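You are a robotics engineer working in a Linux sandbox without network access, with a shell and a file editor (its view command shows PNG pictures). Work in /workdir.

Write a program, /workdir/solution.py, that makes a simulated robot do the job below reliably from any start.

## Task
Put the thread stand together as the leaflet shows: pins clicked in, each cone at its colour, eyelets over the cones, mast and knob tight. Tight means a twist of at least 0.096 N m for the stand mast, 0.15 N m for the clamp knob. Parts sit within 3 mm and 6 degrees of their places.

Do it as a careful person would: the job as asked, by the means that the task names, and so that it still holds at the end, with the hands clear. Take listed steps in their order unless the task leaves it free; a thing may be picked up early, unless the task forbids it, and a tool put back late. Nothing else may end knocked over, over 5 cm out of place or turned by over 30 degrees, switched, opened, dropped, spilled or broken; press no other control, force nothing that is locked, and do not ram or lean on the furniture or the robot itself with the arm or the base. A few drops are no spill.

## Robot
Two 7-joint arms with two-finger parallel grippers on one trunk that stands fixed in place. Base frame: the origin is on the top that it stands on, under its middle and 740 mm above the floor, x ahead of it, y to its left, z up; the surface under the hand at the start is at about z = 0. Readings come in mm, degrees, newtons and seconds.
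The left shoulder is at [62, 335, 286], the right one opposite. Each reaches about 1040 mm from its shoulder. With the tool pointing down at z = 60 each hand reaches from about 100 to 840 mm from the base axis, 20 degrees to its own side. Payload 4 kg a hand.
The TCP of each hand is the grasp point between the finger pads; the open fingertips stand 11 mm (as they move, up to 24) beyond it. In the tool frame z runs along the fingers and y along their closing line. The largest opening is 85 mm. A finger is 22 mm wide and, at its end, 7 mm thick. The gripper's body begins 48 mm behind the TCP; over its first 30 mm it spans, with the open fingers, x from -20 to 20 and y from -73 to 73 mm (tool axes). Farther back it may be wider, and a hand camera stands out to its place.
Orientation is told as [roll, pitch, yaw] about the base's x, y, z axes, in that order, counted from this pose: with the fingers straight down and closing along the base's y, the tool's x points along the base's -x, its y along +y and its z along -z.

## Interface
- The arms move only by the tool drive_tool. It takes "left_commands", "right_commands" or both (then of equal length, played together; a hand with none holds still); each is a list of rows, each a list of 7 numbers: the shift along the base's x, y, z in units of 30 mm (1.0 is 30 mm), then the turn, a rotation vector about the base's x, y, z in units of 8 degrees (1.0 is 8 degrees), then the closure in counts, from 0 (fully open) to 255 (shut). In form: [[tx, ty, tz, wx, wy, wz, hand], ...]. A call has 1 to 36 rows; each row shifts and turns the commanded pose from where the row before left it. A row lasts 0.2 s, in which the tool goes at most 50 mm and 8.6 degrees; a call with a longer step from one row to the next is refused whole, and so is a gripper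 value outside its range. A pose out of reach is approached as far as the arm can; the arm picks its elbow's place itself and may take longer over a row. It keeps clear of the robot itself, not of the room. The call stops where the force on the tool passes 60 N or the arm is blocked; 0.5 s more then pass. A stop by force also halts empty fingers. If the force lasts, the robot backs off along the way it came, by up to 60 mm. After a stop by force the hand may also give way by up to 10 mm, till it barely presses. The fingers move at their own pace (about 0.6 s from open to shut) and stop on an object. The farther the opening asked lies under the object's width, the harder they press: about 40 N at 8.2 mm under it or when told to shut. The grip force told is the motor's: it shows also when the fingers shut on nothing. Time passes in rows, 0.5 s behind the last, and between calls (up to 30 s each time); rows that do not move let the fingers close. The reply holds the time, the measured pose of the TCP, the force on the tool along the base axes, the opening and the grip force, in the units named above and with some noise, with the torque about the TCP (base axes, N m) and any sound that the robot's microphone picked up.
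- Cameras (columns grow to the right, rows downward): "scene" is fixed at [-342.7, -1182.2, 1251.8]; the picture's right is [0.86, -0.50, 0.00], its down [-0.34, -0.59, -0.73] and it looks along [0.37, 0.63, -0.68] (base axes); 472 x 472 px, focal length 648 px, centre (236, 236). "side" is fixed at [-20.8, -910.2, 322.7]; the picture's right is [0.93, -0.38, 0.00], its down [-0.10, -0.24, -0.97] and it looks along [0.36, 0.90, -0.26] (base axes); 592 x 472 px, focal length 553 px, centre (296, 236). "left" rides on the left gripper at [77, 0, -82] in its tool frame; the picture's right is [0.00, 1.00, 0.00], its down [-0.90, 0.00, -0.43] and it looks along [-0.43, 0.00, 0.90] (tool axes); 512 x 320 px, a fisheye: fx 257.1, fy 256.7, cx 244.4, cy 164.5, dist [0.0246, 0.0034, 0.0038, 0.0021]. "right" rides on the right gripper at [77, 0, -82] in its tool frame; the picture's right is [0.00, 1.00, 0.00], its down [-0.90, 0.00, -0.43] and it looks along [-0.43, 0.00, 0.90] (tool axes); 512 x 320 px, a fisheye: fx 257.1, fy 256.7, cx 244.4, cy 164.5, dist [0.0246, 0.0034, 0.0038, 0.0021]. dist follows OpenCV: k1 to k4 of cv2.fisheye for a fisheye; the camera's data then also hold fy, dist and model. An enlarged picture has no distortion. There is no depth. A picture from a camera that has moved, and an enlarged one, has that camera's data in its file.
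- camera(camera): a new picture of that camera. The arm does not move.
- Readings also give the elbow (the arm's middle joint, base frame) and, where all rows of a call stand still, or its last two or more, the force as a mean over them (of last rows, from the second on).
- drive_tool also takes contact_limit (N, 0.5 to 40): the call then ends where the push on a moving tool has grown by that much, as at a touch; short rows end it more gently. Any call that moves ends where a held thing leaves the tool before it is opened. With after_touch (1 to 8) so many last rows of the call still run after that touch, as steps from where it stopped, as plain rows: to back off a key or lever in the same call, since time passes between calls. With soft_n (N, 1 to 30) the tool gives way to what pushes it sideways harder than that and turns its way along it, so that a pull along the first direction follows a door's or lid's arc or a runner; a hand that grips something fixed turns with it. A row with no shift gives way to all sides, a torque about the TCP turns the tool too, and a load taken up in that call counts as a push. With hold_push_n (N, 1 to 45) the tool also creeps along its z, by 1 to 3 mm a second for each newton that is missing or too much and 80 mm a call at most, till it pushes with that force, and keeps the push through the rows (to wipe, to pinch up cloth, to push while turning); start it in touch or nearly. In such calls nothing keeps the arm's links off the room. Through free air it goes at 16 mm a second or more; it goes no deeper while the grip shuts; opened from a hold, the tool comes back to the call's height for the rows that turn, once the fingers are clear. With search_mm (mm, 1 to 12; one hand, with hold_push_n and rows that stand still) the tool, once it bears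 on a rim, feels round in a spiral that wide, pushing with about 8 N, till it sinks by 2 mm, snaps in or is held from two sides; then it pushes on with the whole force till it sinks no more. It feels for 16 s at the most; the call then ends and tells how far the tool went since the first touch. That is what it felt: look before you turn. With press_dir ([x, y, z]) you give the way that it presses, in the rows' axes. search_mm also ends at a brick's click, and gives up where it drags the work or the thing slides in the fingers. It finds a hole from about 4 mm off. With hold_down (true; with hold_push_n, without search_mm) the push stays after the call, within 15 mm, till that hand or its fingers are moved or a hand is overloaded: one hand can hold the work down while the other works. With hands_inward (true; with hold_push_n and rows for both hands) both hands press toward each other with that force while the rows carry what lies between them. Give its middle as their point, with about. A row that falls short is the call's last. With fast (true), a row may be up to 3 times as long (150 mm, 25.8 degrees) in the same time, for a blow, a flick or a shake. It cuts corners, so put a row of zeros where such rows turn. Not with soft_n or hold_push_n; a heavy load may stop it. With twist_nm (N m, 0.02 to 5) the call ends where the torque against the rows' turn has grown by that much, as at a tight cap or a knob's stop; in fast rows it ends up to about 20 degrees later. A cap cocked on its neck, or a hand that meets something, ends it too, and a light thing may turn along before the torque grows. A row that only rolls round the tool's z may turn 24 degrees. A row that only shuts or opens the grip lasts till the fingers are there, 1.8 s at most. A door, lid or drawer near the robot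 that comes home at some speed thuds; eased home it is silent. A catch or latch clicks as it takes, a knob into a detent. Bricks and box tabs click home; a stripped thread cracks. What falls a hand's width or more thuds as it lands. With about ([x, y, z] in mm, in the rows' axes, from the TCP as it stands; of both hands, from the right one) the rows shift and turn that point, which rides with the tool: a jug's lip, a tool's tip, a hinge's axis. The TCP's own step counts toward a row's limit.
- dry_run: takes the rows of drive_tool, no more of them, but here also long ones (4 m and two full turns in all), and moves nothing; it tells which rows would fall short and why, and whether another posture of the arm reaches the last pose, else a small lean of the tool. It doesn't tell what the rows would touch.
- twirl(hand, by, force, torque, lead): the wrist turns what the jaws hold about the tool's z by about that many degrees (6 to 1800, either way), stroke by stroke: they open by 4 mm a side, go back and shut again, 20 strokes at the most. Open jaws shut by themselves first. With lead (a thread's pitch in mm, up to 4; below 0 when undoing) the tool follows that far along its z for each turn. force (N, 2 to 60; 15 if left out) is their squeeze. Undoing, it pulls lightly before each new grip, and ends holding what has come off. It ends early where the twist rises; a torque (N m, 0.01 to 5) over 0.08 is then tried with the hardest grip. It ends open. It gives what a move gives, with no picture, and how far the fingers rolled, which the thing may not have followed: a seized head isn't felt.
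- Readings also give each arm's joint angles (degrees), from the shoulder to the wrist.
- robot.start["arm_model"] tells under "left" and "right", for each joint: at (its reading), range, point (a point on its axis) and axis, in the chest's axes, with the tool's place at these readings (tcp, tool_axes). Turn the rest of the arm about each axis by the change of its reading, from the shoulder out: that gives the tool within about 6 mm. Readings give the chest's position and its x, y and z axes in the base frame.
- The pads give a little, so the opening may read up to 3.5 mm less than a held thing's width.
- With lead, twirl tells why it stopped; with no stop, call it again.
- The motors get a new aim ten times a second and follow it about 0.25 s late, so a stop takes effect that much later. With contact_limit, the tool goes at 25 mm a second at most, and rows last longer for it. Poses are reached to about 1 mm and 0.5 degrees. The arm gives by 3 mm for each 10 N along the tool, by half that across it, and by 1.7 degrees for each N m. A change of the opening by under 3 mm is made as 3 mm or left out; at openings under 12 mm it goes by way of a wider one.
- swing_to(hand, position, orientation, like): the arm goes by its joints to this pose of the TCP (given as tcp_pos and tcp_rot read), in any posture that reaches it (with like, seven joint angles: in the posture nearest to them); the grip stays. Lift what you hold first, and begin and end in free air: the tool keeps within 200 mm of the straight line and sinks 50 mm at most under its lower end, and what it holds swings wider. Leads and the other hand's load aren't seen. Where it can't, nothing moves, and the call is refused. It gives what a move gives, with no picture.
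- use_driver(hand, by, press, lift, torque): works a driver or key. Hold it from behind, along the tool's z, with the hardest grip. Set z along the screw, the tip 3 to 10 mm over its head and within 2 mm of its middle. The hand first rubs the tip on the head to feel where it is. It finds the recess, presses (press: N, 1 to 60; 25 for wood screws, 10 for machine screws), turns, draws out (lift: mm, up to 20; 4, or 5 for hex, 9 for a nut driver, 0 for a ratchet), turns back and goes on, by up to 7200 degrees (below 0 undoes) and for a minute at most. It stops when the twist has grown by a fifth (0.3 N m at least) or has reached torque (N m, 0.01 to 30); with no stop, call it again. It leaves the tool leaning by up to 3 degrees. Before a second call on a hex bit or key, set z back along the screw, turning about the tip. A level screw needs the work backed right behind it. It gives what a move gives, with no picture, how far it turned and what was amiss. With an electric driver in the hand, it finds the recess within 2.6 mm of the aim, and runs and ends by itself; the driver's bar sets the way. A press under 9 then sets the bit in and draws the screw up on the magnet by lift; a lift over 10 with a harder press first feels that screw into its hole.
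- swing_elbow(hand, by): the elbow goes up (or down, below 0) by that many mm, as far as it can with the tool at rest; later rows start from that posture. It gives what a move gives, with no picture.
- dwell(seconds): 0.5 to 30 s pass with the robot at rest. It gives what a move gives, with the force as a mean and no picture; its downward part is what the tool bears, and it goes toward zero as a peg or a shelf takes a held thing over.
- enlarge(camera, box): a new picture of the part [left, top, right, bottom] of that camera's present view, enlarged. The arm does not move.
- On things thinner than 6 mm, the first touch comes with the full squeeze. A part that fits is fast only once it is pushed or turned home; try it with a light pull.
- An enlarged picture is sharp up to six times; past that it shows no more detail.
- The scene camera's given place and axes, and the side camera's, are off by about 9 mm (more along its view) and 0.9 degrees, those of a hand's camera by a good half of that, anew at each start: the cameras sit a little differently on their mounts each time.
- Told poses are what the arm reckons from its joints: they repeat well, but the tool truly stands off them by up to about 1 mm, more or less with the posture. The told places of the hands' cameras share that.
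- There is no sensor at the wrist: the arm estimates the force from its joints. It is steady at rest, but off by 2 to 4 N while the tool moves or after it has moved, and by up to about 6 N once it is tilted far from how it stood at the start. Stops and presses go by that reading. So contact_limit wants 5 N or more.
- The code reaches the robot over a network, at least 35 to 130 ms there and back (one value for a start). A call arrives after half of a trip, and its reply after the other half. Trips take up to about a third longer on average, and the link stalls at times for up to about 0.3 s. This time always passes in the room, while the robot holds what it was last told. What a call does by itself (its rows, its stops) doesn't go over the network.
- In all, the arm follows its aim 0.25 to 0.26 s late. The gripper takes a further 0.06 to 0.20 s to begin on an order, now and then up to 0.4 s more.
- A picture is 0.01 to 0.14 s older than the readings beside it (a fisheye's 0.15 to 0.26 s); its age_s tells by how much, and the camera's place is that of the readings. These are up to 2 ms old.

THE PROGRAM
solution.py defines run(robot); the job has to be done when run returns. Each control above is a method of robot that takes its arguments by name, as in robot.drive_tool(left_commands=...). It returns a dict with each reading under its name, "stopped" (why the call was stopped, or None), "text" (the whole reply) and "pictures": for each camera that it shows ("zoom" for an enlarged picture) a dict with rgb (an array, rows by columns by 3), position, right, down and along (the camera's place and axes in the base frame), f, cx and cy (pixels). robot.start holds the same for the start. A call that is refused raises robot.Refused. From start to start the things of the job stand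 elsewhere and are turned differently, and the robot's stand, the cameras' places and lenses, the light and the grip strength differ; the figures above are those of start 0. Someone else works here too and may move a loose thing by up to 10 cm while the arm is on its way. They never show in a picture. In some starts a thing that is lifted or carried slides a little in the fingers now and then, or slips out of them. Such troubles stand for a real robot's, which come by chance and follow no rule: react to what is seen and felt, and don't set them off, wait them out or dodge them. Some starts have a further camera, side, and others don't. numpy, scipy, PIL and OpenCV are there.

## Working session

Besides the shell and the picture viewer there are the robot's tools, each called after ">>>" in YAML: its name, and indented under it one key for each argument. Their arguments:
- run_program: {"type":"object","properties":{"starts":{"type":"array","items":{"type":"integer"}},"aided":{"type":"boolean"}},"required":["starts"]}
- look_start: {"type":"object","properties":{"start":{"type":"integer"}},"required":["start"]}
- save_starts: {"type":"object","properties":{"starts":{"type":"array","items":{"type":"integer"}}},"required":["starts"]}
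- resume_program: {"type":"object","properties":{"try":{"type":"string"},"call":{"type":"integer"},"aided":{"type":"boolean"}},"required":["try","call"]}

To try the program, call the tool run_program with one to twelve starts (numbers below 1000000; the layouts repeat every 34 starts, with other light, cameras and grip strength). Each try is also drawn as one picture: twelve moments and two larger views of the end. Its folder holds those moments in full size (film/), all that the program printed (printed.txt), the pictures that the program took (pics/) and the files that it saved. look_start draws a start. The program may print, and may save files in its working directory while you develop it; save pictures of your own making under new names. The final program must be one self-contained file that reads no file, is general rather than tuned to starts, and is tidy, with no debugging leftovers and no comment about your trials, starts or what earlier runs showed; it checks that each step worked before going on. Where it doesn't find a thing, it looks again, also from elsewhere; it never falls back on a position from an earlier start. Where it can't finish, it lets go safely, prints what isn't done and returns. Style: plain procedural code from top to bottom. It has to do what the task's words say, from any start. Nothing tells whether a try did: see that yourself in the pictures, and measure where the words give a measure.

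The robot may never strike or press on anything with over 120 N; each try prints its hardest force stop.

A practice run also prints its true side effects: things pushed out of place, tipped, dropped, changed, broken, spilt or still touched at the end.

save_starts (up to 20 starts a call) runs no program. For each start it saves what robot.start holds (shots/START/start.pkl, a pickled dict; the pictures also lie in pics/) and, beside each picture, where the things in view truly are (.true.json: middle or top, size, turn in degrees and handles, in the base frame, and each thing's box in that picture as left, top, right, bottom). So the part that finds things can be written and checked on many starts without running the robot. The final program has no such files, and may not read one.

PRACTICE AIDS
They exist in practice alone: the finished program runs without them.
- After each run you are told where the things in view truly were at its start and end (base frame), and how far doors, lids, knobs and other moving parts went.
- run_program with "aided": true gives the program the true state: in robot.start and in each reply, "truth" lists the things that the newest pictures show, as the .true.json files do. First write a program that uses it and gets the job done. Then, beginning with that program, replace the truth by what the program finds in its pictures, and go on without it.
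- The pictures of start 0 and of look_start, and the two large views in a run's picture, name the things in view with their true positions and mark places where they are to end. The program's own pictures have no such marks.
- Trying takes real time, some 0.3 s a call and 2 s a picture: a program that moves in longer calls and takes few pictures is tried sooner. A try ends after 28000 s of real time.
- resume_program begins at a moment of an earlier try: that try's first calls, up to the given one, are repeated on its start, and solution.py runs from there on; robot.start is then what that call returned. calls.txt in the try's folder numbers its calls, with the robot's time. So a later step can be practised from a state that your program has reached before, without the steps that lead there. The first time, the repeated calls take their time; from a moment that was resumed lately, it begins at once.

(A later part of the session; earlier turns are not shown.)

```bash
cd /workdir && cat src/55_moves.py src/65_grip.py src/68_plan.py
```

```text
def check_hold(job, hand, reply):
    """Notice when what the hand held has gone."""
    thing = held_by(job, hand)
    if thing is None:
        return
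    pose = pose_of(job, thing)
    if "left the tool" in (reply["stopped"] or ""):
        reply = drive(job, hand, [], still=4)
    if reply[hand + "_opening"] < 3.0 or reply[hand + "_gripper_force"] < 0.7:
        thing.update(pose=pose, on=None)
        raise Mishap(f"the {thing['kind']} slipped out of the {hand} hand")


def lead(job, hand, poses, **options):
    """Drive and check that it went through. Tells whether it ended early at a touch, where one was allowed."""
    reply = drive(job, hand, poses, **options)
    check_hold(job, hand, reply)
    if "contact_limit" in options:
        return bool(reply["stopped"])
    miss = relative(poses[-1], tool_pose(job, hand))
    if reply["stopped"] or max(np.linalg.norm(miss[0]), 100.0 * np.linalg.norm(miss[1] - np.eye(3))) > 6.0:
        job["shunned"][hand].append(poses[-1])
        raise Mishap(f"the {hand} hand did not get there: {reply['stopped'] or 'it fell short'}")
    return False


def nudge(job, hand, shift, **options):
    return lead(job, hand, [shifted(aimed_pose(job, hand), shift)], **options)


def travel(job, hand, goal):
    """Go to a pose by a clear way, straight up first from a tight spot, and come to rest."""
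    job["aim"][hand] = None
    start, points = tool_pose(job, hand), obstacles(job, arm=other(hand))
    rises = [rise for rise in np.arange(0.0, 161.0, 20.0) if rise == 0.0 or posture(job, hand, shifted(start, rise * UP))[2] > -10.0]
    gaps = [min(12.0, clearance(job, shifted(start, rise * UP), job["now"][hand + "_opening"], points, held_by(job, hand))) for rise in rises]
    if max(gaps) > gaps[0]:
        nudge(job, hand, rises[int(np.argmax(gaps))] * UP, step=10.0)
    poses = next((poses for poses in itertools.islice(routes(job, hand, goal), 8) if within_reach(job, hand, poses)), None)
    if poses is None:
        job["shunned"][hand].append(goal)
        raise Mishap(f"the {hand} hand has no clear way")
    lead(job, hand, poses, still=REST)


def settle(job, hand, pose, point=np.zeros(3), tolerance=0.5):
    """Bring a point of the tool, which is near the pose, exactly to where the pose puts it.

    The joints move in small steps, so the tool leans a trifle this way and that till it comes to rest there."""
    target = out_of(pose, point)
    for count in range(16):
        miss = out_of(tool_pose(job, hand), point) - target
        if np.linalg.norm(miss[:2]) < tolerance + 0.015 * count and abs(miss[2]) < 0.7:
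            return
        axes = turn(0.3 * turn([0, 0, 137.5 * count])[:, 0]) @ pose[1]
        job["aim"][hand] = shifted(aimed_pose(job, hand), miss / (count + 2.0))
        lead(job, hand, [(target - axes @ point, axes)], still=2)


def ease_arm(job, hand):
    """Bring an elbow that has wandered aside back on top, high above the table."""
    if abs(job["now"][hand + "_joint angles"][2]) > 28.0 and not held_by(job, hand):
        bearing = np.clip(polar(job, hand, aimed_pose(job, hand))[0], -20.0, 20.0)
        pose = from_polar(job, hand, bearing, 340.0, 740.0)
        make_room(job, hand, [pose])
        travel(job, hand, pose)
        joints = posture(job, hand, pose)[0] * job["mirror"][hand]
        call(job, "swing_to", hand=hand, position=pose[0].tolist(), orientation=list(tool_angles(pose[1])[::-1]), like=joints.tolist())
        job["aim"][hand] = None


def make_room(job, hand, poses):
    """Park the other hand where it is well clear of this arm at these poses."""
    idle, here = other(hand), tool_pose(job, other(hand))
    busy = cKDTree(np.vstack([arm_points(job, hand, pose, posture(job, hand, pose)[1]) for pose in poses]))
    outward = np.sign(job["shoulder"][idle][1])
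    parks = [from_polar(job, idle, outward * bearing, 290.0, 780.0) for bearing in (10.0, 35.0, 60.0, 85.0, 0.0)]
    parks = [pose for pose in parks if clearance(job, pose, 85.0, obstacles(job, arm=hand)) > 25.0]
    arms = [arm_points(job, idle, pose, posture(job, idle, pose)[1]) for pose in parks]
    *crowding, now = (np.exp(-busy.query(points)[0] / 40.0).sum()
                      for points in arms + [arm_points(job, idle, here, np.array(job["now"][idle + "_elbow"]))])
    if parks and (here[0][2] < 400.0 or outward * polar(job, idle, here)[0] < -2.0 or now > 1.1 * min(crowding) + 0.6):
        travel(job, idle, next(pose for pose, crowd in zip(parks, crowding) if crowd < 1.05 * min(crowding) + 0.3))


REST = 4


def fit_held(job, picture, kind, grip):
    """How a thing sits in the hand, also after sliding or tipping in the fingers, and the share of its edges met.

    Of two fits that meet as many edges, the one nearer to how it sat before is believed."""
    tool, shape = picture["tool"], SHAPES[kind]
    was, pinch = joined(tool, grip), out_of(tool, np.array([0.0, 0.0, 12.0]))
    across, aside, down = np.pad([np.cross(UP, tool[1][:, 1]), tool[1][:, 1], -UP], [(0, 0), (0, 3)])
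    tips = [] if kind == "knob" else [about(axis, pinch, was) for axis in (tool[1][:, 1], np.cross(was[1][:, 2], tool[1][:, 1]))]
    swing, count = (2.4, 7) if kind != "bar" and was[1][2, 2] > 0.9 else (30.0, 31)
    sought = np.array([aside, down, across, *tips[:1]])
    grids = [np.linspace(-2.0, 2.0, 9), np.linspace(-2.0, 2.0, 7), [-2.0, 0.0, 2.0], np.linspace(-swing, swing, count)]
    best = (was, 0.0, -1.0)
    for slide in (None, *np.arange(0.0, 37.0, 4.0), -4.0, -8.0):
        pose = was if slide is None else search_pose(job, [picture], shape, nudged(was, slide * down), sought, grids[:len(sought)])
        for freedoms in ([aside, down, *tips], [across, aside, down, *tips], [across, aside, down, *tips]):
            pose, share = refine_pose(job, [picture], shape, pose, np.array(freedoms), reach=1.5)
            strayed = (out_of(pose, into(was, pinch)) - pinch) @ across[:3]
            tipped = np.degrees(np.linalg.norm(pose[1][:, 2] - was[1][:, 2])) / swing
            belief = share + 0.04 * (across is freedoms[0]) - 0.008 * strayed ** 2 - 0.15 * tipped ** 2 - 0.04 * bool(slide)
            best = max(best, (pose, share, belief), key=lambda entry: entry[2])
        if best[1] > 0.87:
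            break
    return relative(tool, best[0]), best[1]


def fit_held_pad(job, picture, grip):
    """The same for a felt pad, which the fingers squash and which tips easily between them."""
    tool, shape = picture["tool"], SHAPES["pad"]
    middle, closing = out_of(joined(tool, grip), 4.5 * UP), tool[1][:, 1]
    normal = unit(np.cross(np.cross(closing, (tool[1] @ grip[1])[:, 2]), closing))
    axes = np.stack([np.cross(closing, normal), closing * (picture["opening"] + 0.3) / 58.0, normal], axis=1)
    grids = [np.linspace(-2.0, 2.0, 7), np.linspace(-4.0, 4.0, 11), np.linspace(-6.0, 6.0, 13), np.linspace(-6.0, 6.0, 5)]
    best = (None, 0.0, -1.0)
    for tipped in (None, 0.0, 14.0, -14.0, 28.0, -28.0, 42.0, -42.0):
        tipping = turn((tipped or 0.0) * closing)
        pose = (middle - 4.5 * tipping @ normal, tipping @ axes)
        freedoms = np.array([*np.pad([closing, np.cross(UP, closing), UP], [(0, 0), (0, 3)]), about(closing, middle, pose)])
        if tipped is not None:
            pose = search_pose(job, [picture], shape, pose, freedoms, grids)
        freedoms = np.pad(freedoms, [(0, 1), (0, 1)]) + np.diag([0, 0, 0, 0, 1.0], 2)[:5]
        for reach in (1.5, 1.0):
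            pose, share = refine_pose(job, [picture], shape, pose, freedoms, reach=reach)
        best = max(best, (pose, share, share - 0.001 * abs(tipped or 0.0)), key=lambda entry: entry[2])
        if best[1] > 0.9:
            break
    return relative(tool, (best[0][0], unit(best[0][1].T).T)), best[1]


def measure_grip(job, hand):
    """Look how the held thing sits in the hand now."""
    thing = held_by(job, hand)
    solid = out_of(pose_of(job, thing), SHAPES[thing["kind"]]["solid"])
    picture = take_picture(job, hand, np.vstack([solid, solid - 20.0 * UP]), 8.0)
    grip, share = fit_held_pad(job, picture, thing["pose"]) if thing["kind"] == "pad" else fit_held(job, picture, thing["kind"], thing["pose"])
    if share > 0.55:
        thing["pose"] = grip


def grip_of(thing):
    return GRIPS[thing["kind"].split()[-1]]


def held_as(thing, tool):
    """A resting thing's pose in the tool's frame. A pin's ends are alike: the one nearer the hand counts as its top."""
    grip = relative(tool, thing["pose"])
    return joined(grip, (100.0 * UP, turn([180, 0, 0]))) if thing["kind"] == "pin" and grip[1][2, 2] > 0.0 else grip


def level_pitch(grip):
    """The pitch of the tool at which what it holds stands upright."""
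    return heading([-grip[1][2, 2], grip[1][0, 2]])


def holding_pose(target, grip):
    """The tool's pose that brings a thing, held at the grip's pose in the tool's frame, to the target."""
    axes = target[1] @ grip[1].T
    return target[0] - axes @ grip[0], axes


def grasp_pose(point, depth, width, yaw, pitch):
    """The tool's pose that pinches a point with the fingertips some depth under it. Leaning, it uses their low corner."""
    axes, lean = tool_axes(yaw, pitch), math.radians(abs(pitch))
    inward = min(11.0, depth / max(2.0 * math.sin(lean), 1e-6))
    contact = [-np.sign(pitch) * (11.0 - inward), 0.0, fingertip(width) - (depth - inward * math.sin(lean)) / math.cos(lean)]
    return point - axes @ contact, axes


def pick_options(job, thing, pitch):
    """Ways to take a thing, in groups that hold it alike, each with the floor under the fingers.

    A way is the tool's pose in the grip, lifted, and on the approach."""
    grip, shape, pose = grip_of(thing), SHAPES[thing["kind"]], pose_of(job, thing)
    standing, bearing = pose[1][2, 2] > 0.8, heading(pose[1][:, 2 if "round" in shape else 1])
    yaw_groups = [np.arange(0.0, 360.0, 15.0)] if "round" in shape and abs(pose[1][2, 2]) > 0.99 else [[bearing], [bearing + 180.0]]
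    groups = []
    for contact, yaws in itertools.product([grip["contact"]] if standing else grip["lying"], yaw_groups):
        point = out_of(pose, np.array([0.0, grip["aside"], contact]))
        floor = floor_under(job, point)
        depth = min(grip["depth"], point[2] - floor - 1.5) if standing else min(14.0, point[2] - floor - 0.5)
        grasps = [grasp_pose(point, depth, grip["width"], yaw, pitch) for yaw in yaws]
        if depth > 2.0 and gap_to_blocks(hand_blocks(grip["open"]), into(grasps[0], out_of(pose, shape["solid"]))) > 2.0:
            groups.append((floor, [[grasp, shifted(grasp, LIFT * UP), *(shifted(grasp, 32.0 * UP - back * grasp[1][:, 2]) for back in (0, 35, 70))]
                                   for grasp in grasps]))
    return groups


def shortfall(thing, grip, seat):
    """How far above its seat a thing must be let go, so that the pin through it does not meet the hand."""
    if thing["kind"] == "pad":
        return PIN_TOP - seat[2]
    pin = SHAPES["pin"]["solid"] + [0, 0, 5.0 - seat[2]] if grip_of(thing)["entry"] == PIN_TOP else np.zeros((0, 3))
    return next(short for short in np.arange(0.0, 200.0) if gap_to_blocks(hand_blocks(85.0), out_of(grip, pin - short * UP)) > 3.0)


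def seat_options(job, thing, grip, seat):
    """Ways to seat a held thing: for each the tool's pose as it lets go, as the thing enters, and above the whole stand."""
    target, entry = joined(job["base"]["pose"], upright(*seat)), grip_of(thing)["entry"]
    above = max(entry, *(part["pose"][0][2] + SHAPES[part["kind"]]["blocks"][:, 5].max() for part in seated(job) + [job["base"]]))
    rises = (shortfall(thing, grip, seat), entry - seat[2] + HOVER, above - seat[2] + 35.0)
    yaws = np.arange(0.0, 360.0, 15.0) if "round" in SHAPES[thing["kind"]] else [0.0]
    poses = [holding_pose((target[0], turn([0, 0, yaw]) @ target[1]), grip) for yaw in yaws]
    return [[shifted(pose, rise * UP) for rise in rises] for pose in poses]


def table_options(job, hand, thing, grip, pitch):
    """Ways to put a held thing down on a free spot of the table: for each the tool's pose there and above."""
    taken, options = cKDTree(obstacles(job, [thing])[:, :2]), []
    spots = np.array([from_polar(job, hand, bearing, radius, WRIST)[0] for bearing in range(-60, 61, 10) for radius in range(280, 561, 40)])
    room = np.min([taken.query(spots[:, :2])[0].clip(max=140.0), *(level - spots @ normal - 40.0 for normal, level in job["walls"])], axis=0)
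    for spot_at in spots[np.argsort(0.05 * np.linalg.norm(spots - pose_of(job, thing)[0], axis=1) - room)[:12:3]]:
        for yaw in np.arange(0.0, 360.0, 30.0):
            axes = tool_axes(yaw, pitch)
            solid = out_of(grip, SHAPES[thing["kind"]]["solid"]) @ axes.T
            place = spot_at - np.r_[solid[:, :2].mean(axis=0), solid[:, 2].min()]
            if taken.query((solid + place)[::3, :2])[0].min() > 25.0:
                options.append([(place, axes), (place + LIFT * UP, axes)])
    return options


def lean_cost(pitch):
    return 5.0 * (abs(pitch) > 3.0) + 0.4 * abs(pitch) + (pitch / 12.0) ** 2 + 0.15 * max(0.0, -pitch)


def plan_place(job, hand, thing, grip, seat, limit=np.inf):
    """The best way (or None) to bring a held thing to its seat or, with no seat, to the table, and the strain of that.

    On the table it is to stand as nearly upright as the hand can turn it, but a rod that was lying is laid down again."""
    pitch = level = level_pitch(grip)
    rod, opening = thing["kind"] in RODS, grip_of(thing)["open"] - 4.0
    if seat is None:
        pitch = level - 90.0 * np.sign(level) if rod and abs(level) > 20.0 else np.clip(level, -45.0, 65.0)
        cost = lean_cost(pitch) + 3.0 * abs(level - pitch) * (not rod)
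    else:
        cost = lean_cost(level) + (0.0 if abs(level) < grip_of(thing)["lean"] + 4.0 else 60.0 if rod and abs(level) < 72.0 else np.inf)
    if cost >= limit:
        return None, np.inf
    if seat is None:
        poses, more = easiest(job, hand, table_options(job, hand, thing, grip, pitch), opening, obstacles(job, [thing]), 0.0, limit - cost)
    else:
        points = obstacles(job, [thing, job["base"]] + seated(job, seat))
        poses, more = easiest(job, hand, seat_options(job, thing, grip, seat), opening, points, BASE_TOP, limit - cost)
    return poses, cost + more


def plan(job, thing, seat):
    """The least strain with which a thing is taken and placed, and the hand and the two ways for that."""
    best = (np.inf, None, None, None)
    if seat is not None and thing["kind"] not in RODS and thing["pose"][1][2, 2] < 0.8:
        return best
    points = {0.0: obstacles(job, [thing]), BASE_TOP: obstacles(job, [thing, job["base"]])}
    for pitch in sorted(np.arange(-70.0, 71.0, 5.0), key=lean_cost):
        cost = lean_cost(pitch)
        for (floor, group), hand in itertools.product(pick_options(job, thing, pitch) if cost < best[0] else [], HANDS):
            picking, more = easiest(job, hand, group, grip_of(thing)["open"], points[floor], floor, best[0] - cost)
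            placing, last = plan_place(job, hand, thing, held_as(thing, picking[0]), seat, best[0] - cost - more) if picking else (None, 0.0)
            if placing:
                best = (cost + more + last, hand, picking, placing)
    return best


PIN_TOP, HOVER, LIFT = 105.0, 3.5, 95.0
RODS = ("pin", "mast")
GRIPS = {kind: dict(zip(("contact", "depth", "aside", "lying", "width", "open", "shut", "lean", "entry", "ring", "dip"), values)) for kind, values in {
    "pin": (82.0, 18.5, 0.0, (30.0, 44.0, 56.0, 70.0), 8.0, 28.0, 0.0, 15.0, BASE_TOP, 4.5, 8.0),
    "pad": (6.5, 5.0, 0.0, (4.5,), 43.0, 74.0, 0.0, 40.0, PIN_TOP, 3.0, 3.0),
    "insert": (12.0, 6.0, 0.0, (10.0,), 34.0, 54.0, 0.0, 40.0, PIN_TOP, 3.0, 8.0),
    "cone": (58.0, 6.0, 0.0, (42.0, 56.0), 46.8, 68.0, 0.0, 40.0, PIN_TOP, None, 8.0),
    "mast": (180.0, 22.4, 0.0, (120.0, 150.0), 16.0, 36.0, 0.0, 0.0, 34.0, 3.0, 7.0),
    "bar": (6.0, 4.5, -24.3, (5.0,), 14.0, 36.0, 0.0, 30.0, 242.0, 2.1, 8.0),
    "knob": (10.0, 6.5, 0.0, (8.0,), 25.6, 48.0, 0.0, 0.0, 242.0, 2.1, 5.0)}.items()}
```

```bash
cd /workdir && cat src/70_handle.py src/80_steps.py
```

```text
def close_on(job, hand, thing):
    """Shut the fingers. Tells whether they have met a thing of the right width; if not, they open again."""
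    grip = grip_of(thing)
    reply = set_opening(job, hand, grip["shut"])
    if abs(reply[hand + "_opening"] - grip["width"]) < 3.0 + 0.12 * grip["width"] and reply[hand + "_gripper_force"] > 0.7:
        return True
    set_opening(job, hand, grip["open"])
    return False


def pick(job, hand, thing, poses):
    """Take a thing, with a look at it from afar and one from close by, and lift it clear."""
    was, least = thing["pose"], 0.45 if thing["pose"][1][2, 2] > 0.999 else 0.3
    job["closure"][hand] = closure_for(grip_of(thing)["open"])
    travel(job, hand, poses[-1])
    for width, rises in ((4.0 if thing["on"] == "rack" else 9.0, (32.0, 12.0)), (2.5, (12.0, 0.0))):
        look_at(job, hand, thing, width, least)
        grasp = joined(thing["pose"], relative(was, poses[0]))
        touched = lead(job, hand, [shifted(grasp, rise * UP) for rise in rises], step=5.0, still=REST, contact_limit=8.0)
        if touched and tool_pose(job, hand)[0][2] > grasp[0][2] + 2.0:
            break
        settle(job, hand, shifted(grasp, rises[-1] * UP + touched * UP))
    place, axes = held_as(thing, tool_pose(job, hand))
    if tool_pose(job, hand)[0][2] > grasp[0][2] + 2.5 or not close_on(job, hand, thing):
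        thing["on"] = None
        job["shunned"][hand].append(grasp)
        nudge(job, hand, 60.0 * UP, step=15.0)
        raise Mishap(f"the fingers did not get round the {thing['kind']}")
    thing.update(on=hand, pose=(place * [1, 0, 1], axes))
    nudge(job, hand, 32.0 * UP, step=6.0)
    lead(job, hand, [shifted(grasp, LIFT * UP)], step=20.0, still=2)
    measure_grip(job, hand)


def put_down(job, hand):
    """Set the held thing down on a free spot of the table, where it has to be sought afresh."""
    thing = held_by(job, hand)
    for _ in range(2):
        poses, _ = plan_place(job, hand, thing, thing["pose"], None)
        if poses is None:
            raise Mishap(f"there is no place to put the {thing['kind']} down")
        make_room(job, hand, poses)
        travel(job, hand, poses[-1])
        measure_grip(job, hand)
    lead(job, hand, [shifted(poses[0], -2.0 * UP)], step=4.0, still=1, contact_limit=6.0)
    thing.update(pose=pose_of(job, thing), on=None)
    set_opening(job, hand, grip_of(thing)["open"])
    lead(job, hand, [poses[-1]], step=10.0)


def step_aside(job, hand, thing, over, centre):
    """A shift from the pose over a point, away from the camera's side, after which nothing in the hand hides that point."""
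    shape, toward = SHAPES[thing["kind"]], unit(over[1][:, 0] * [1, 1, 0])
    extent, points = (shape["solid"] @ joined(over, thing["pose"])[1].T @ toward).max(), centre + ring(8.0, 0.0)
    for distance in np.arange(11.0, 60.0, 5.0):
        tool = shifted(over, 6.0 * UP - (extent + distance) * toward)
        eye, held = hand_camera(job, hand, tool)["place"], joined(tool, thing["pose"])
        hidden = hidden_by_fingers({"tool": tool, "opening": job["now"][hand + "_opening"]}, points, eye).any()
        if not hidden and not ("round" in shape and hidden_by_part(shape["profile"], into(held, points), into(held, eye), 1.0).any()):
            break
    return tool[0] - over[0]


def bring_over(job, hand, thing, seat):
    """Carry the held thing to its seat, and measure the seat and the grip. Gives the thing's pose as it meets the entry."""
    grip = grip_of(thing)
    poses, _ = plan_place(job, hand, thing, thing["pose"], seat)
    planned = relative(job["base"]["pose"], joined(poses[-1], thing["pose"]))
    make_room(job, hand, poses)
    travel(job, hand, poses[-1])
    look_at(job, hand, job["base"], 9.0, 0.4)
    measure_grip(job, hand)
    entry = joined(job["base"]["pose"], (np.r_[seat[:2], grip["entry"]], planned[1]))
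    high = holding_pose(joined(job["base"]["pose"], planned), thing["pose"])
    if not grip["ring"]:
        lead(job, hand, [high], step=15.0)
        return entry
    over = holding_pose(shifted(entry, HOVER * UP), thing["pose"])
    beside = step_aside(job, hand, thing, over, entry[0])
    lead(job, hand, [shifted(high, beside), shifted(over, beside)], step=20.0, still=REST)
    found = find_ring(job, hand, entry[0], grip["ring"], 4.0)
    entry = entry if found is None else (found, entry[1])
    lead(job, hand, [holding_pose(shifted(entry, (HOVER + 6.0) * UP), thing["pose"])], step=15.0)
    return entry


def thread_on(job, hand, thing, entry):
    """Lower the held thing till it has entered. Where it meets a rim, try gently a little to the side."""
    for aside in np.vstack([np.zeros(3), ring(1.5, 0, 3), -ring(1.5, 0, 3), ring(3.0, 0, 8)]):
        start = holding_pose(shifted(entry, aside + HOVER * UP), thing["pose"])
        lead(job, hand, [start], step=10.0, still=2)
        settle(job, hand, start, thing["pose"][0])
        nudge(job, hand, -(HOVER + grip_of(thing)["dip"]) * UP, step=1.0, still=2, contact_limit=5.0)
        sunk = entry[0][2] - pose_of(job, thing)[0][2]
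        if sunk > 3.0 or thing["kind"] == "pad":
            return
        nudge(job, hand, (sunk + HOVER) * UP)
    raise Mishap(f"the {thing['kind']} does not go on")


def let_go(job, hand, thing, seat):
    """Open the fingers round a seated thing and draw them up clear of it."""
    thing.update(on="stand", pose=upright(*seat))
    nudge(job, hand, max(0.0, tool_pose(job, hand)[0][2] - aimed_pose(job, hand)[0][2]) * UP, contact_limit=40.0)
    set_opening(job, hand, grip_of(thing)["open"] - 4.0)
    top = max(grip_of(thing)["entry"], seat[2] + SHAPES[thing["kind"]]["blocks"][:, 5].max())
    nudge(job, hand, (top + 60.0 - aimed_pose(job, hand)[0][2]) * UP, step=15.0, still=REST)


def reach_in(job, hands, options, opening, without):
    """Bring the handiest of some empty hands to a pose at the stand, after a look at the base.

    Each option lists that pose and the approach to it. Gives the hand and the option's poses as corrected."""
    choices = [(*easiest(job, hand, options, opening, obstacles(job, without, None if len(hands) > 1 else other(hand)), BASE_TOP), hand) for hand in hands]
    poses, _, hand = min(choices, key=lambda entry: entry[1])
    if poses is None:
        raise Mishap("no hand gets to its place at the stand")
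    if len(hands) > 1:
        ease_arm(job, hand)
        make_room(job, hand, poses)
    job["closure"][hand], was = closure_for(opening), job["base"]["pose"]
    travel(job, hand, poses[-1])
    look_at(job, hand, job["base"], 6.0, 0.3)
    poses = [joined(job["base"]["pose"], relative(was, pose)) for pose in poses]
    if lead(job, hand, poses[::-1], step=5.0, still=2, contact_limit=8.0):
        job["shunned"][hand].append(poses[0])
        raise Mishap(f"the {hand} hand met something at the stand")
    settle(job, hand, poses[0])
    return hand, poses


def part_at(job, kind, seat):
    return next((thing for thing in seated(job, seat) if thing["kind"] == kind), None)


def take_part(job, kind, seat):
    """Get a part of a kind into a hand so that it can go to its seat, if need be by way of a better spot on the table.

    Gives that part, or the one that turns out to be at the seat already."""
    for _ in range(4):
        if job["base"]["on"] is None:
            find_again(job, job["base"])
        parts = [thing for thing in job["things"] if thing["kind"] == kind and thing["on"] != "stand"]
        for thing in parts:
            if thing["on"] in HANDS and plan_place(job, thing["on"], thing, thing["pose"], seat)[0]:
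                return thing
            if thing["on"] in HANDS:
                put_down(job, thing["on"])
            if thing["on"] is None and (thing["pose"] is not None or all(part["on"] is None for part in parts)):
                find_again(job, thing, seat)
        if part_at(job, kind, seat):
            return part_at(job, kind, seat)
        for goal in (seat, None):
            _, hand, picking, placing, thing = min(((*plan(job, thing, goal), thing) for thing in parts if thing["on"]), key=lambda entry: entry[0])
            if hand:
                break
        else:
            raise Mishap(f"no hand can take the {kind}")
        ease_arm(job, hand)
        make_room(job, hand, picking + placing)
        pick(job, hand, thing, picking)
        if goal is None:
            put_down(job, hand)
    raise Mishap(f"the {kind} cannot be brought to its seat")


def fetch(job, kind, seat):
    """Start a part of a kind into its seat. Gives the hand that still holds it (None if it was there before) and the part."""
    thing = part_at(job, kind, seat) or take_part(job, kind, seat)
    if thing["on"] == "stand":
        return None, thing
    hand = thing["on"]
    entry = bring_over(job, hand, thing, seat)
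    job["heard"] = ""
    thread_on(job, hand, thing, entry)
    return hand, thing


def push_home(job, hand, lowest):
    """Press down in short pushes till a click is heard, the push is hard, or the tool is at its lowest. Tells of the click."""
    for _ in range(24):
        if "snap" in job["heard"] or job["now"][hand + "_force"][2] > 50.0 or tool_pose(job, hand)[0][2] < lowest:
            break
        nudge(job, hand, -3.0 * UP, step=1.0, contact_limit=30.0)
    if "snap" in job["heard"]:
        nudge(job, hand, -1.5 * UP, step=1.0, contact_limit=30.0)
    return "snap" in job["heard"]


def click_pin(job, seat):
    """Push a pin in as it is held; if it does not click so, press on its top with the shut fingertips."""
    hand, pin = fetch(job, "pin", seat)
    if hand:
        pin["fast"] = push_home(job, hand, 55.0)
        let_go(job, hand, pin, seat)
    if pin.get("fast"):
        return
    home = out_of(job["base"]["pose"], np.r_[seat[:2], PIN_TOP + fingertip(0.0)])
    options = [[(home + rise * UP, tool_axes(yaw)) for rise in (9.0, 80.0)] for yaw in np.arange(0.0, 360.0, 15.0)]
    hand, poses = reach_in(job, HANDS, options, 0.0, [pin])
    job["heard"] = ""
    clicked = push_home(job, hand, poses[0][0][2] - 14.0)
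    above_home = tool_pose(job, hand)[0][2] - poses[0][0][2] + 9.0
    lead(job, hand, [poses[-1]], step=15.0)
    pin["fast"] = clicked or abs(above_home) < 1.5
    if not pin["fast"] and above_home < 0.0:
        pin.update(pose=pose_of(job, pin), on=None)
    if not pin["fast"]:
        raise Mishap("the pin does not click in")


def stack_part(job, kind, seat):
    """Lower an insert or a cone along its pin, which may lean a little. A pad is squashed by the grip and slides down once free."""
    hand, thing = fetch(job, kind, seat)
    if hand and kind != "pad":
        foot, now = out_of(job["base"]["pose"], seat + shortfall(thing, thing["pose"], seat) * UP), pose_of(job, thing)[0]
        share = np.interp(foot[2], [0.0, PIN_TOP], [0.7, 0.0])
        nudge(job, hand, (foot - now) * [share, share, 1.0], step=5.0, still=1, contact_limit=6.0)
    if hand:
        let_go(job, hand, thing, seat)
        confirm(job, hand, thing)


def hold_screw(job, kind, seat):
    """Have a screwed part on its thread and a hand squarely round it, taking it anew if need be. Gives the hand and the part."""
    hand, thing = fetch(job, kind, seat)
    grip, resting = grip_of(thing), seat + SCREWS[kind]["thread"] * UP
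    if hand:
        nudge(job, hand, -6.0 * UP, step=1.0, contact_limit=6.0)
        slid = thing["pose"][0][2] - (grip["contact"] - grip["depth"] + fingertip(grip["width"]))
        if abs(level_pitch(thing["pose"])) < 2.0 and abs(slid) < 4.0:
            thing.update(on="stand", pose=upright(*resting))
            return hand, thing
        let_go(job, hand, thing, resting)
    if not thing.get("fast"):
        thing["pose"] = upright(*resting)
    hand, _ = reach_in(job, HANDS, [way[:2] for way in pick_options(job, thing, 0.0)[0][1]], grip["open"], seated(job, seat))
    if not close_on(job, hand, thing):
        thing.update(pose=pose_of(job, thing), on=None)
        raise Mishap(f"the {kind} is not on its thread")
    return hand, thing


def twirl(job, hand, thing, by):
    screw = SCREWS[thing["kind"]]
    reply = call(job, "twirl", hand=hand, by=by, force=20, torque=screw["torque"] * (1.0 if by > 0 else 2.0), lead=math.copysign(screw["lead"], by))
    job["aim"][hand], job["closure"][hand] = None, closure_for(reply[hand + "_opening"])
    thing["turned"] = thing.get("turned", 0.0) + math.copysign(reply["fingers rolled"], by)
    return reply["stopped"] or ""


def screw_tight(job, hand, thing):
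    """Turn a part till the twist has risen to its torque, and try again if that comes before the end of its thread."""
    screw, early = SCREWS[thing["kind"]], 0
    for _ in range(8):
        stopped = twirl(job, hand, thing, 900)
        early += "torque" in stopped
        if "torque" in stopped and (thing["turned"] > 330.0 * screw["thread"] / screw["lead"] or early == 3):
            thing["fast"] = True
            return
        if stopped and "torque" not in stopped:
            break
    raise Mishap(f"the {thing['kind']} does not get tight")


def screw_mast(job, seat):
    hand, mast = hold_screw(job, "mast", seat)
    screw_tight(job, hand, mast)
    let_go(job, hand, mast, seat)


def measure_bar(job, hand, bar):
    """How far the guide bar is turned from its place over the cones, in degrees."""
    look_at(job, hand, job["base"], 6.0, 0.3)
    askew = heading(confirm(job, hand, bar)[1][:, 0])
    bar["pose"] = upright(*bar["pose"][0], askew)
    return askew


def lay_bar(job, seat):
    hand, bar = fetch(job, "bar", seat)
    if hand:
        nudge(job, hand, (out_of(job["base"]["pose"], seat)[2] - 1.0 - pose_of(job, bar)[0][2]) * UP, step=2.0, contact_limit=6.0)
        let_go(job, hand, bar, seat)
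        measure_bar(job, hand, bar)


def fork_options(bar):
    """Ways to straddle an end of the guide bar with the fingers: for each the tool's pose at the bar and drawn back."""
    options = []
    for end, pitch in itertools.product((-1, 1), (-50.0, -45.0, -55.0, -40.0, -60.0)):
        axes = bar[1] @ tool_axes(90.0 + 90.0 * end, pitch)
        pose = (out_of(bar, np.array([80.0 * end, -42.65, -7.0])) - axes @ [11.0, 0.0, fingertip(FORK)], axes)
        options.append([pose, shifted(pose, 45.0 * UP - 20.0 * axes[:, 2])])
    return options


def clamp_bar(job, seat):
    """Tighten the knob while the other hand keeps the guide bar from turning with it, and see that the bar is square."""
    hand, knob = hold_screw(job, "knob", seat)
    bar, helper = part_at(job, "bar", seat), other(hand)
    job["shunned"][hand].append(tool_pose(job, hand))
    _, poses = reach_in(job, [helper], fork_options(pose_of(job, bar)), FORK + 24.0, seated(job, seat))
    set_opening(job, helper, FORK)
    if knob.get("fast"):
        twirl(job, hand, knob, -90)
    was, bar["pose"] = pose_of(job, bar), upright(*bar["pose"][0], bar.get("allowance", 0.0))
    poses = [joined(pose_of(job, bar), relative(was, pose)) for pose in poses]
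    lead(job, helper, poses[:1], step=2.0, still=2, contact_limit=8.0)
    screw_tight(job, hand, knob)
    set_opening(job, helper, FORK + 24.0)
    lead(job, helper, poses[1:], step=10.0)
    let_go(job, hand, knob, seat)
    make_room(job, hand, [tool_pose(job, hand)])
    askew = measure_bar(job, hand, bar)
    bar["allowance"] = float(np.clip(bar.get("allowance", 0.0) - askew, -4.0, 4.0))
    if abs(askew) > 1.5:
        raise Mishap(f"the guide bar is {askew:.1f} degrees askew")


def steps(job):
    """The leaflet's steps in their order: what each is called, what does it and with which arguments."""
    marks = list(zip(job["colours"], SEATS))
    return ([(f"the pin at the {colour} mark", click_pin, [np.array([x, 0, 5.0])]) for colour, x in marks]
            + [(f"the {kind} at the {colour} mark", stack_part, [kind, np.array([x, 0, z])])
               for kind, z in (("pad", BASE_TOP), ("insert", 29.0)) for colour, x in marks]
            + [(f"the {colour} cone", stack_part, [colour + " cone", np.array([x, 0, 29.0])]) for colour, x in marks]
            + [(f"the {name}", action, [np.array([0, 56.0, z])])
               for name, action, z in (("mast", screw_mast, BASE_TOP), ("guide bar", lay_bar, 220.0), ("knob", clamp_bar, 230.0))])


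def new_job(robot):
    start = robot.start
    kinds = ["base", "leaflet", "rack", "bar", *(colour + " cone" for colour in COLOURS), *["pad"] * 4, *["insert"] * 4, "knob", *["pin"] * 4, "mast"]
    things = [{"kind": kind, "on": None, "pose": None} for kind in kinds]
    job = {"robot": robot, "now": start, "things": things, "base": things[0], "walls": [], "heard": "", "overviews": 0,
           "aim": {hand: None for hand in HANDS}, "closure": {hand: 0.0 for hand in HANDS}, "shunned": {hand: [] for hand in HANDS},
           "mount": {hand: np.zeros(6) for hand in HANDS}, "shoulder": {}, "mirror": {}, "lens": {}}
    for hand in HANDS:
        points = start["arm_model"][hand]["point"]
        job["shoulder"][hand] = np.array([*points[0][:2], points[1][2]]) + start["chest position"]
        job["mirror"][hand] = np.where(np.arange(7) % 2, 1.0, -np.sign(start["arm_model"][hand]["axis"][0][2]))
        job["lens"][hand] = take_picture(job, hand)
    return job


def loosen_grips(job):
    """Open fingers that carry nothing but are still shut, so that they take nothing along."""
    for hand in HANDS:
        if not held_by(job, hand) and (job["now"][hand + "_gripper_force"] > 0.7 or job["now"][hand + "_opening"] < 20.0):
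            set_opening(job, hand, min(85.0, job["now"][hand + "_opening"] + 20.0))


def attempt(job, name, action, arguments, tries=6):
    """Do a step, and go on from where it stands when something goes wrong. Tells whether it is done."""
    job["shunned"] = {hand: [] for hand in HANDS}
    for _ in range(tries):
        try:
            loosen_grips(job)
            action(job, *arguments)
            return True
        except Mishap as mishap:
            print(f"{name}: {mishap}")
    return False


def park(job, hand):
    """Put down whatever is still held and take the hand well clear."""
    if held_by(job, hand):
        put_down(job, hand)
    home = from_polar(job, hand, 0.0, 290.0, 780.0)
    make_room(job, hand, [home])
    travel(job, hand, home)


def run(robot):
    job = new_job(robot)
    raise_hands(job)
    if not any(attempt(job, "the first look", survey, [variant], 1) for variant in range(3)):
        print("not done: any of it, for the parts were not found")
        return
    work = steps(job)
    while work and attempt(job, *work[0]):
        work.pop(0)
    for hand in HANDS:
        attempt(job, "clearing the hands", park, [hand], 3)
    if work:
        print("not done:", ", ".join(name for name, _, _ in work))


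FORK = 12.8
SCREWS = {"mast": {"thread": 4.6, "lead": 1.25, "torque": 0.15}, "knob": {"thread": 5.3, "lead": 1.0, "torque": 0.23}}
```

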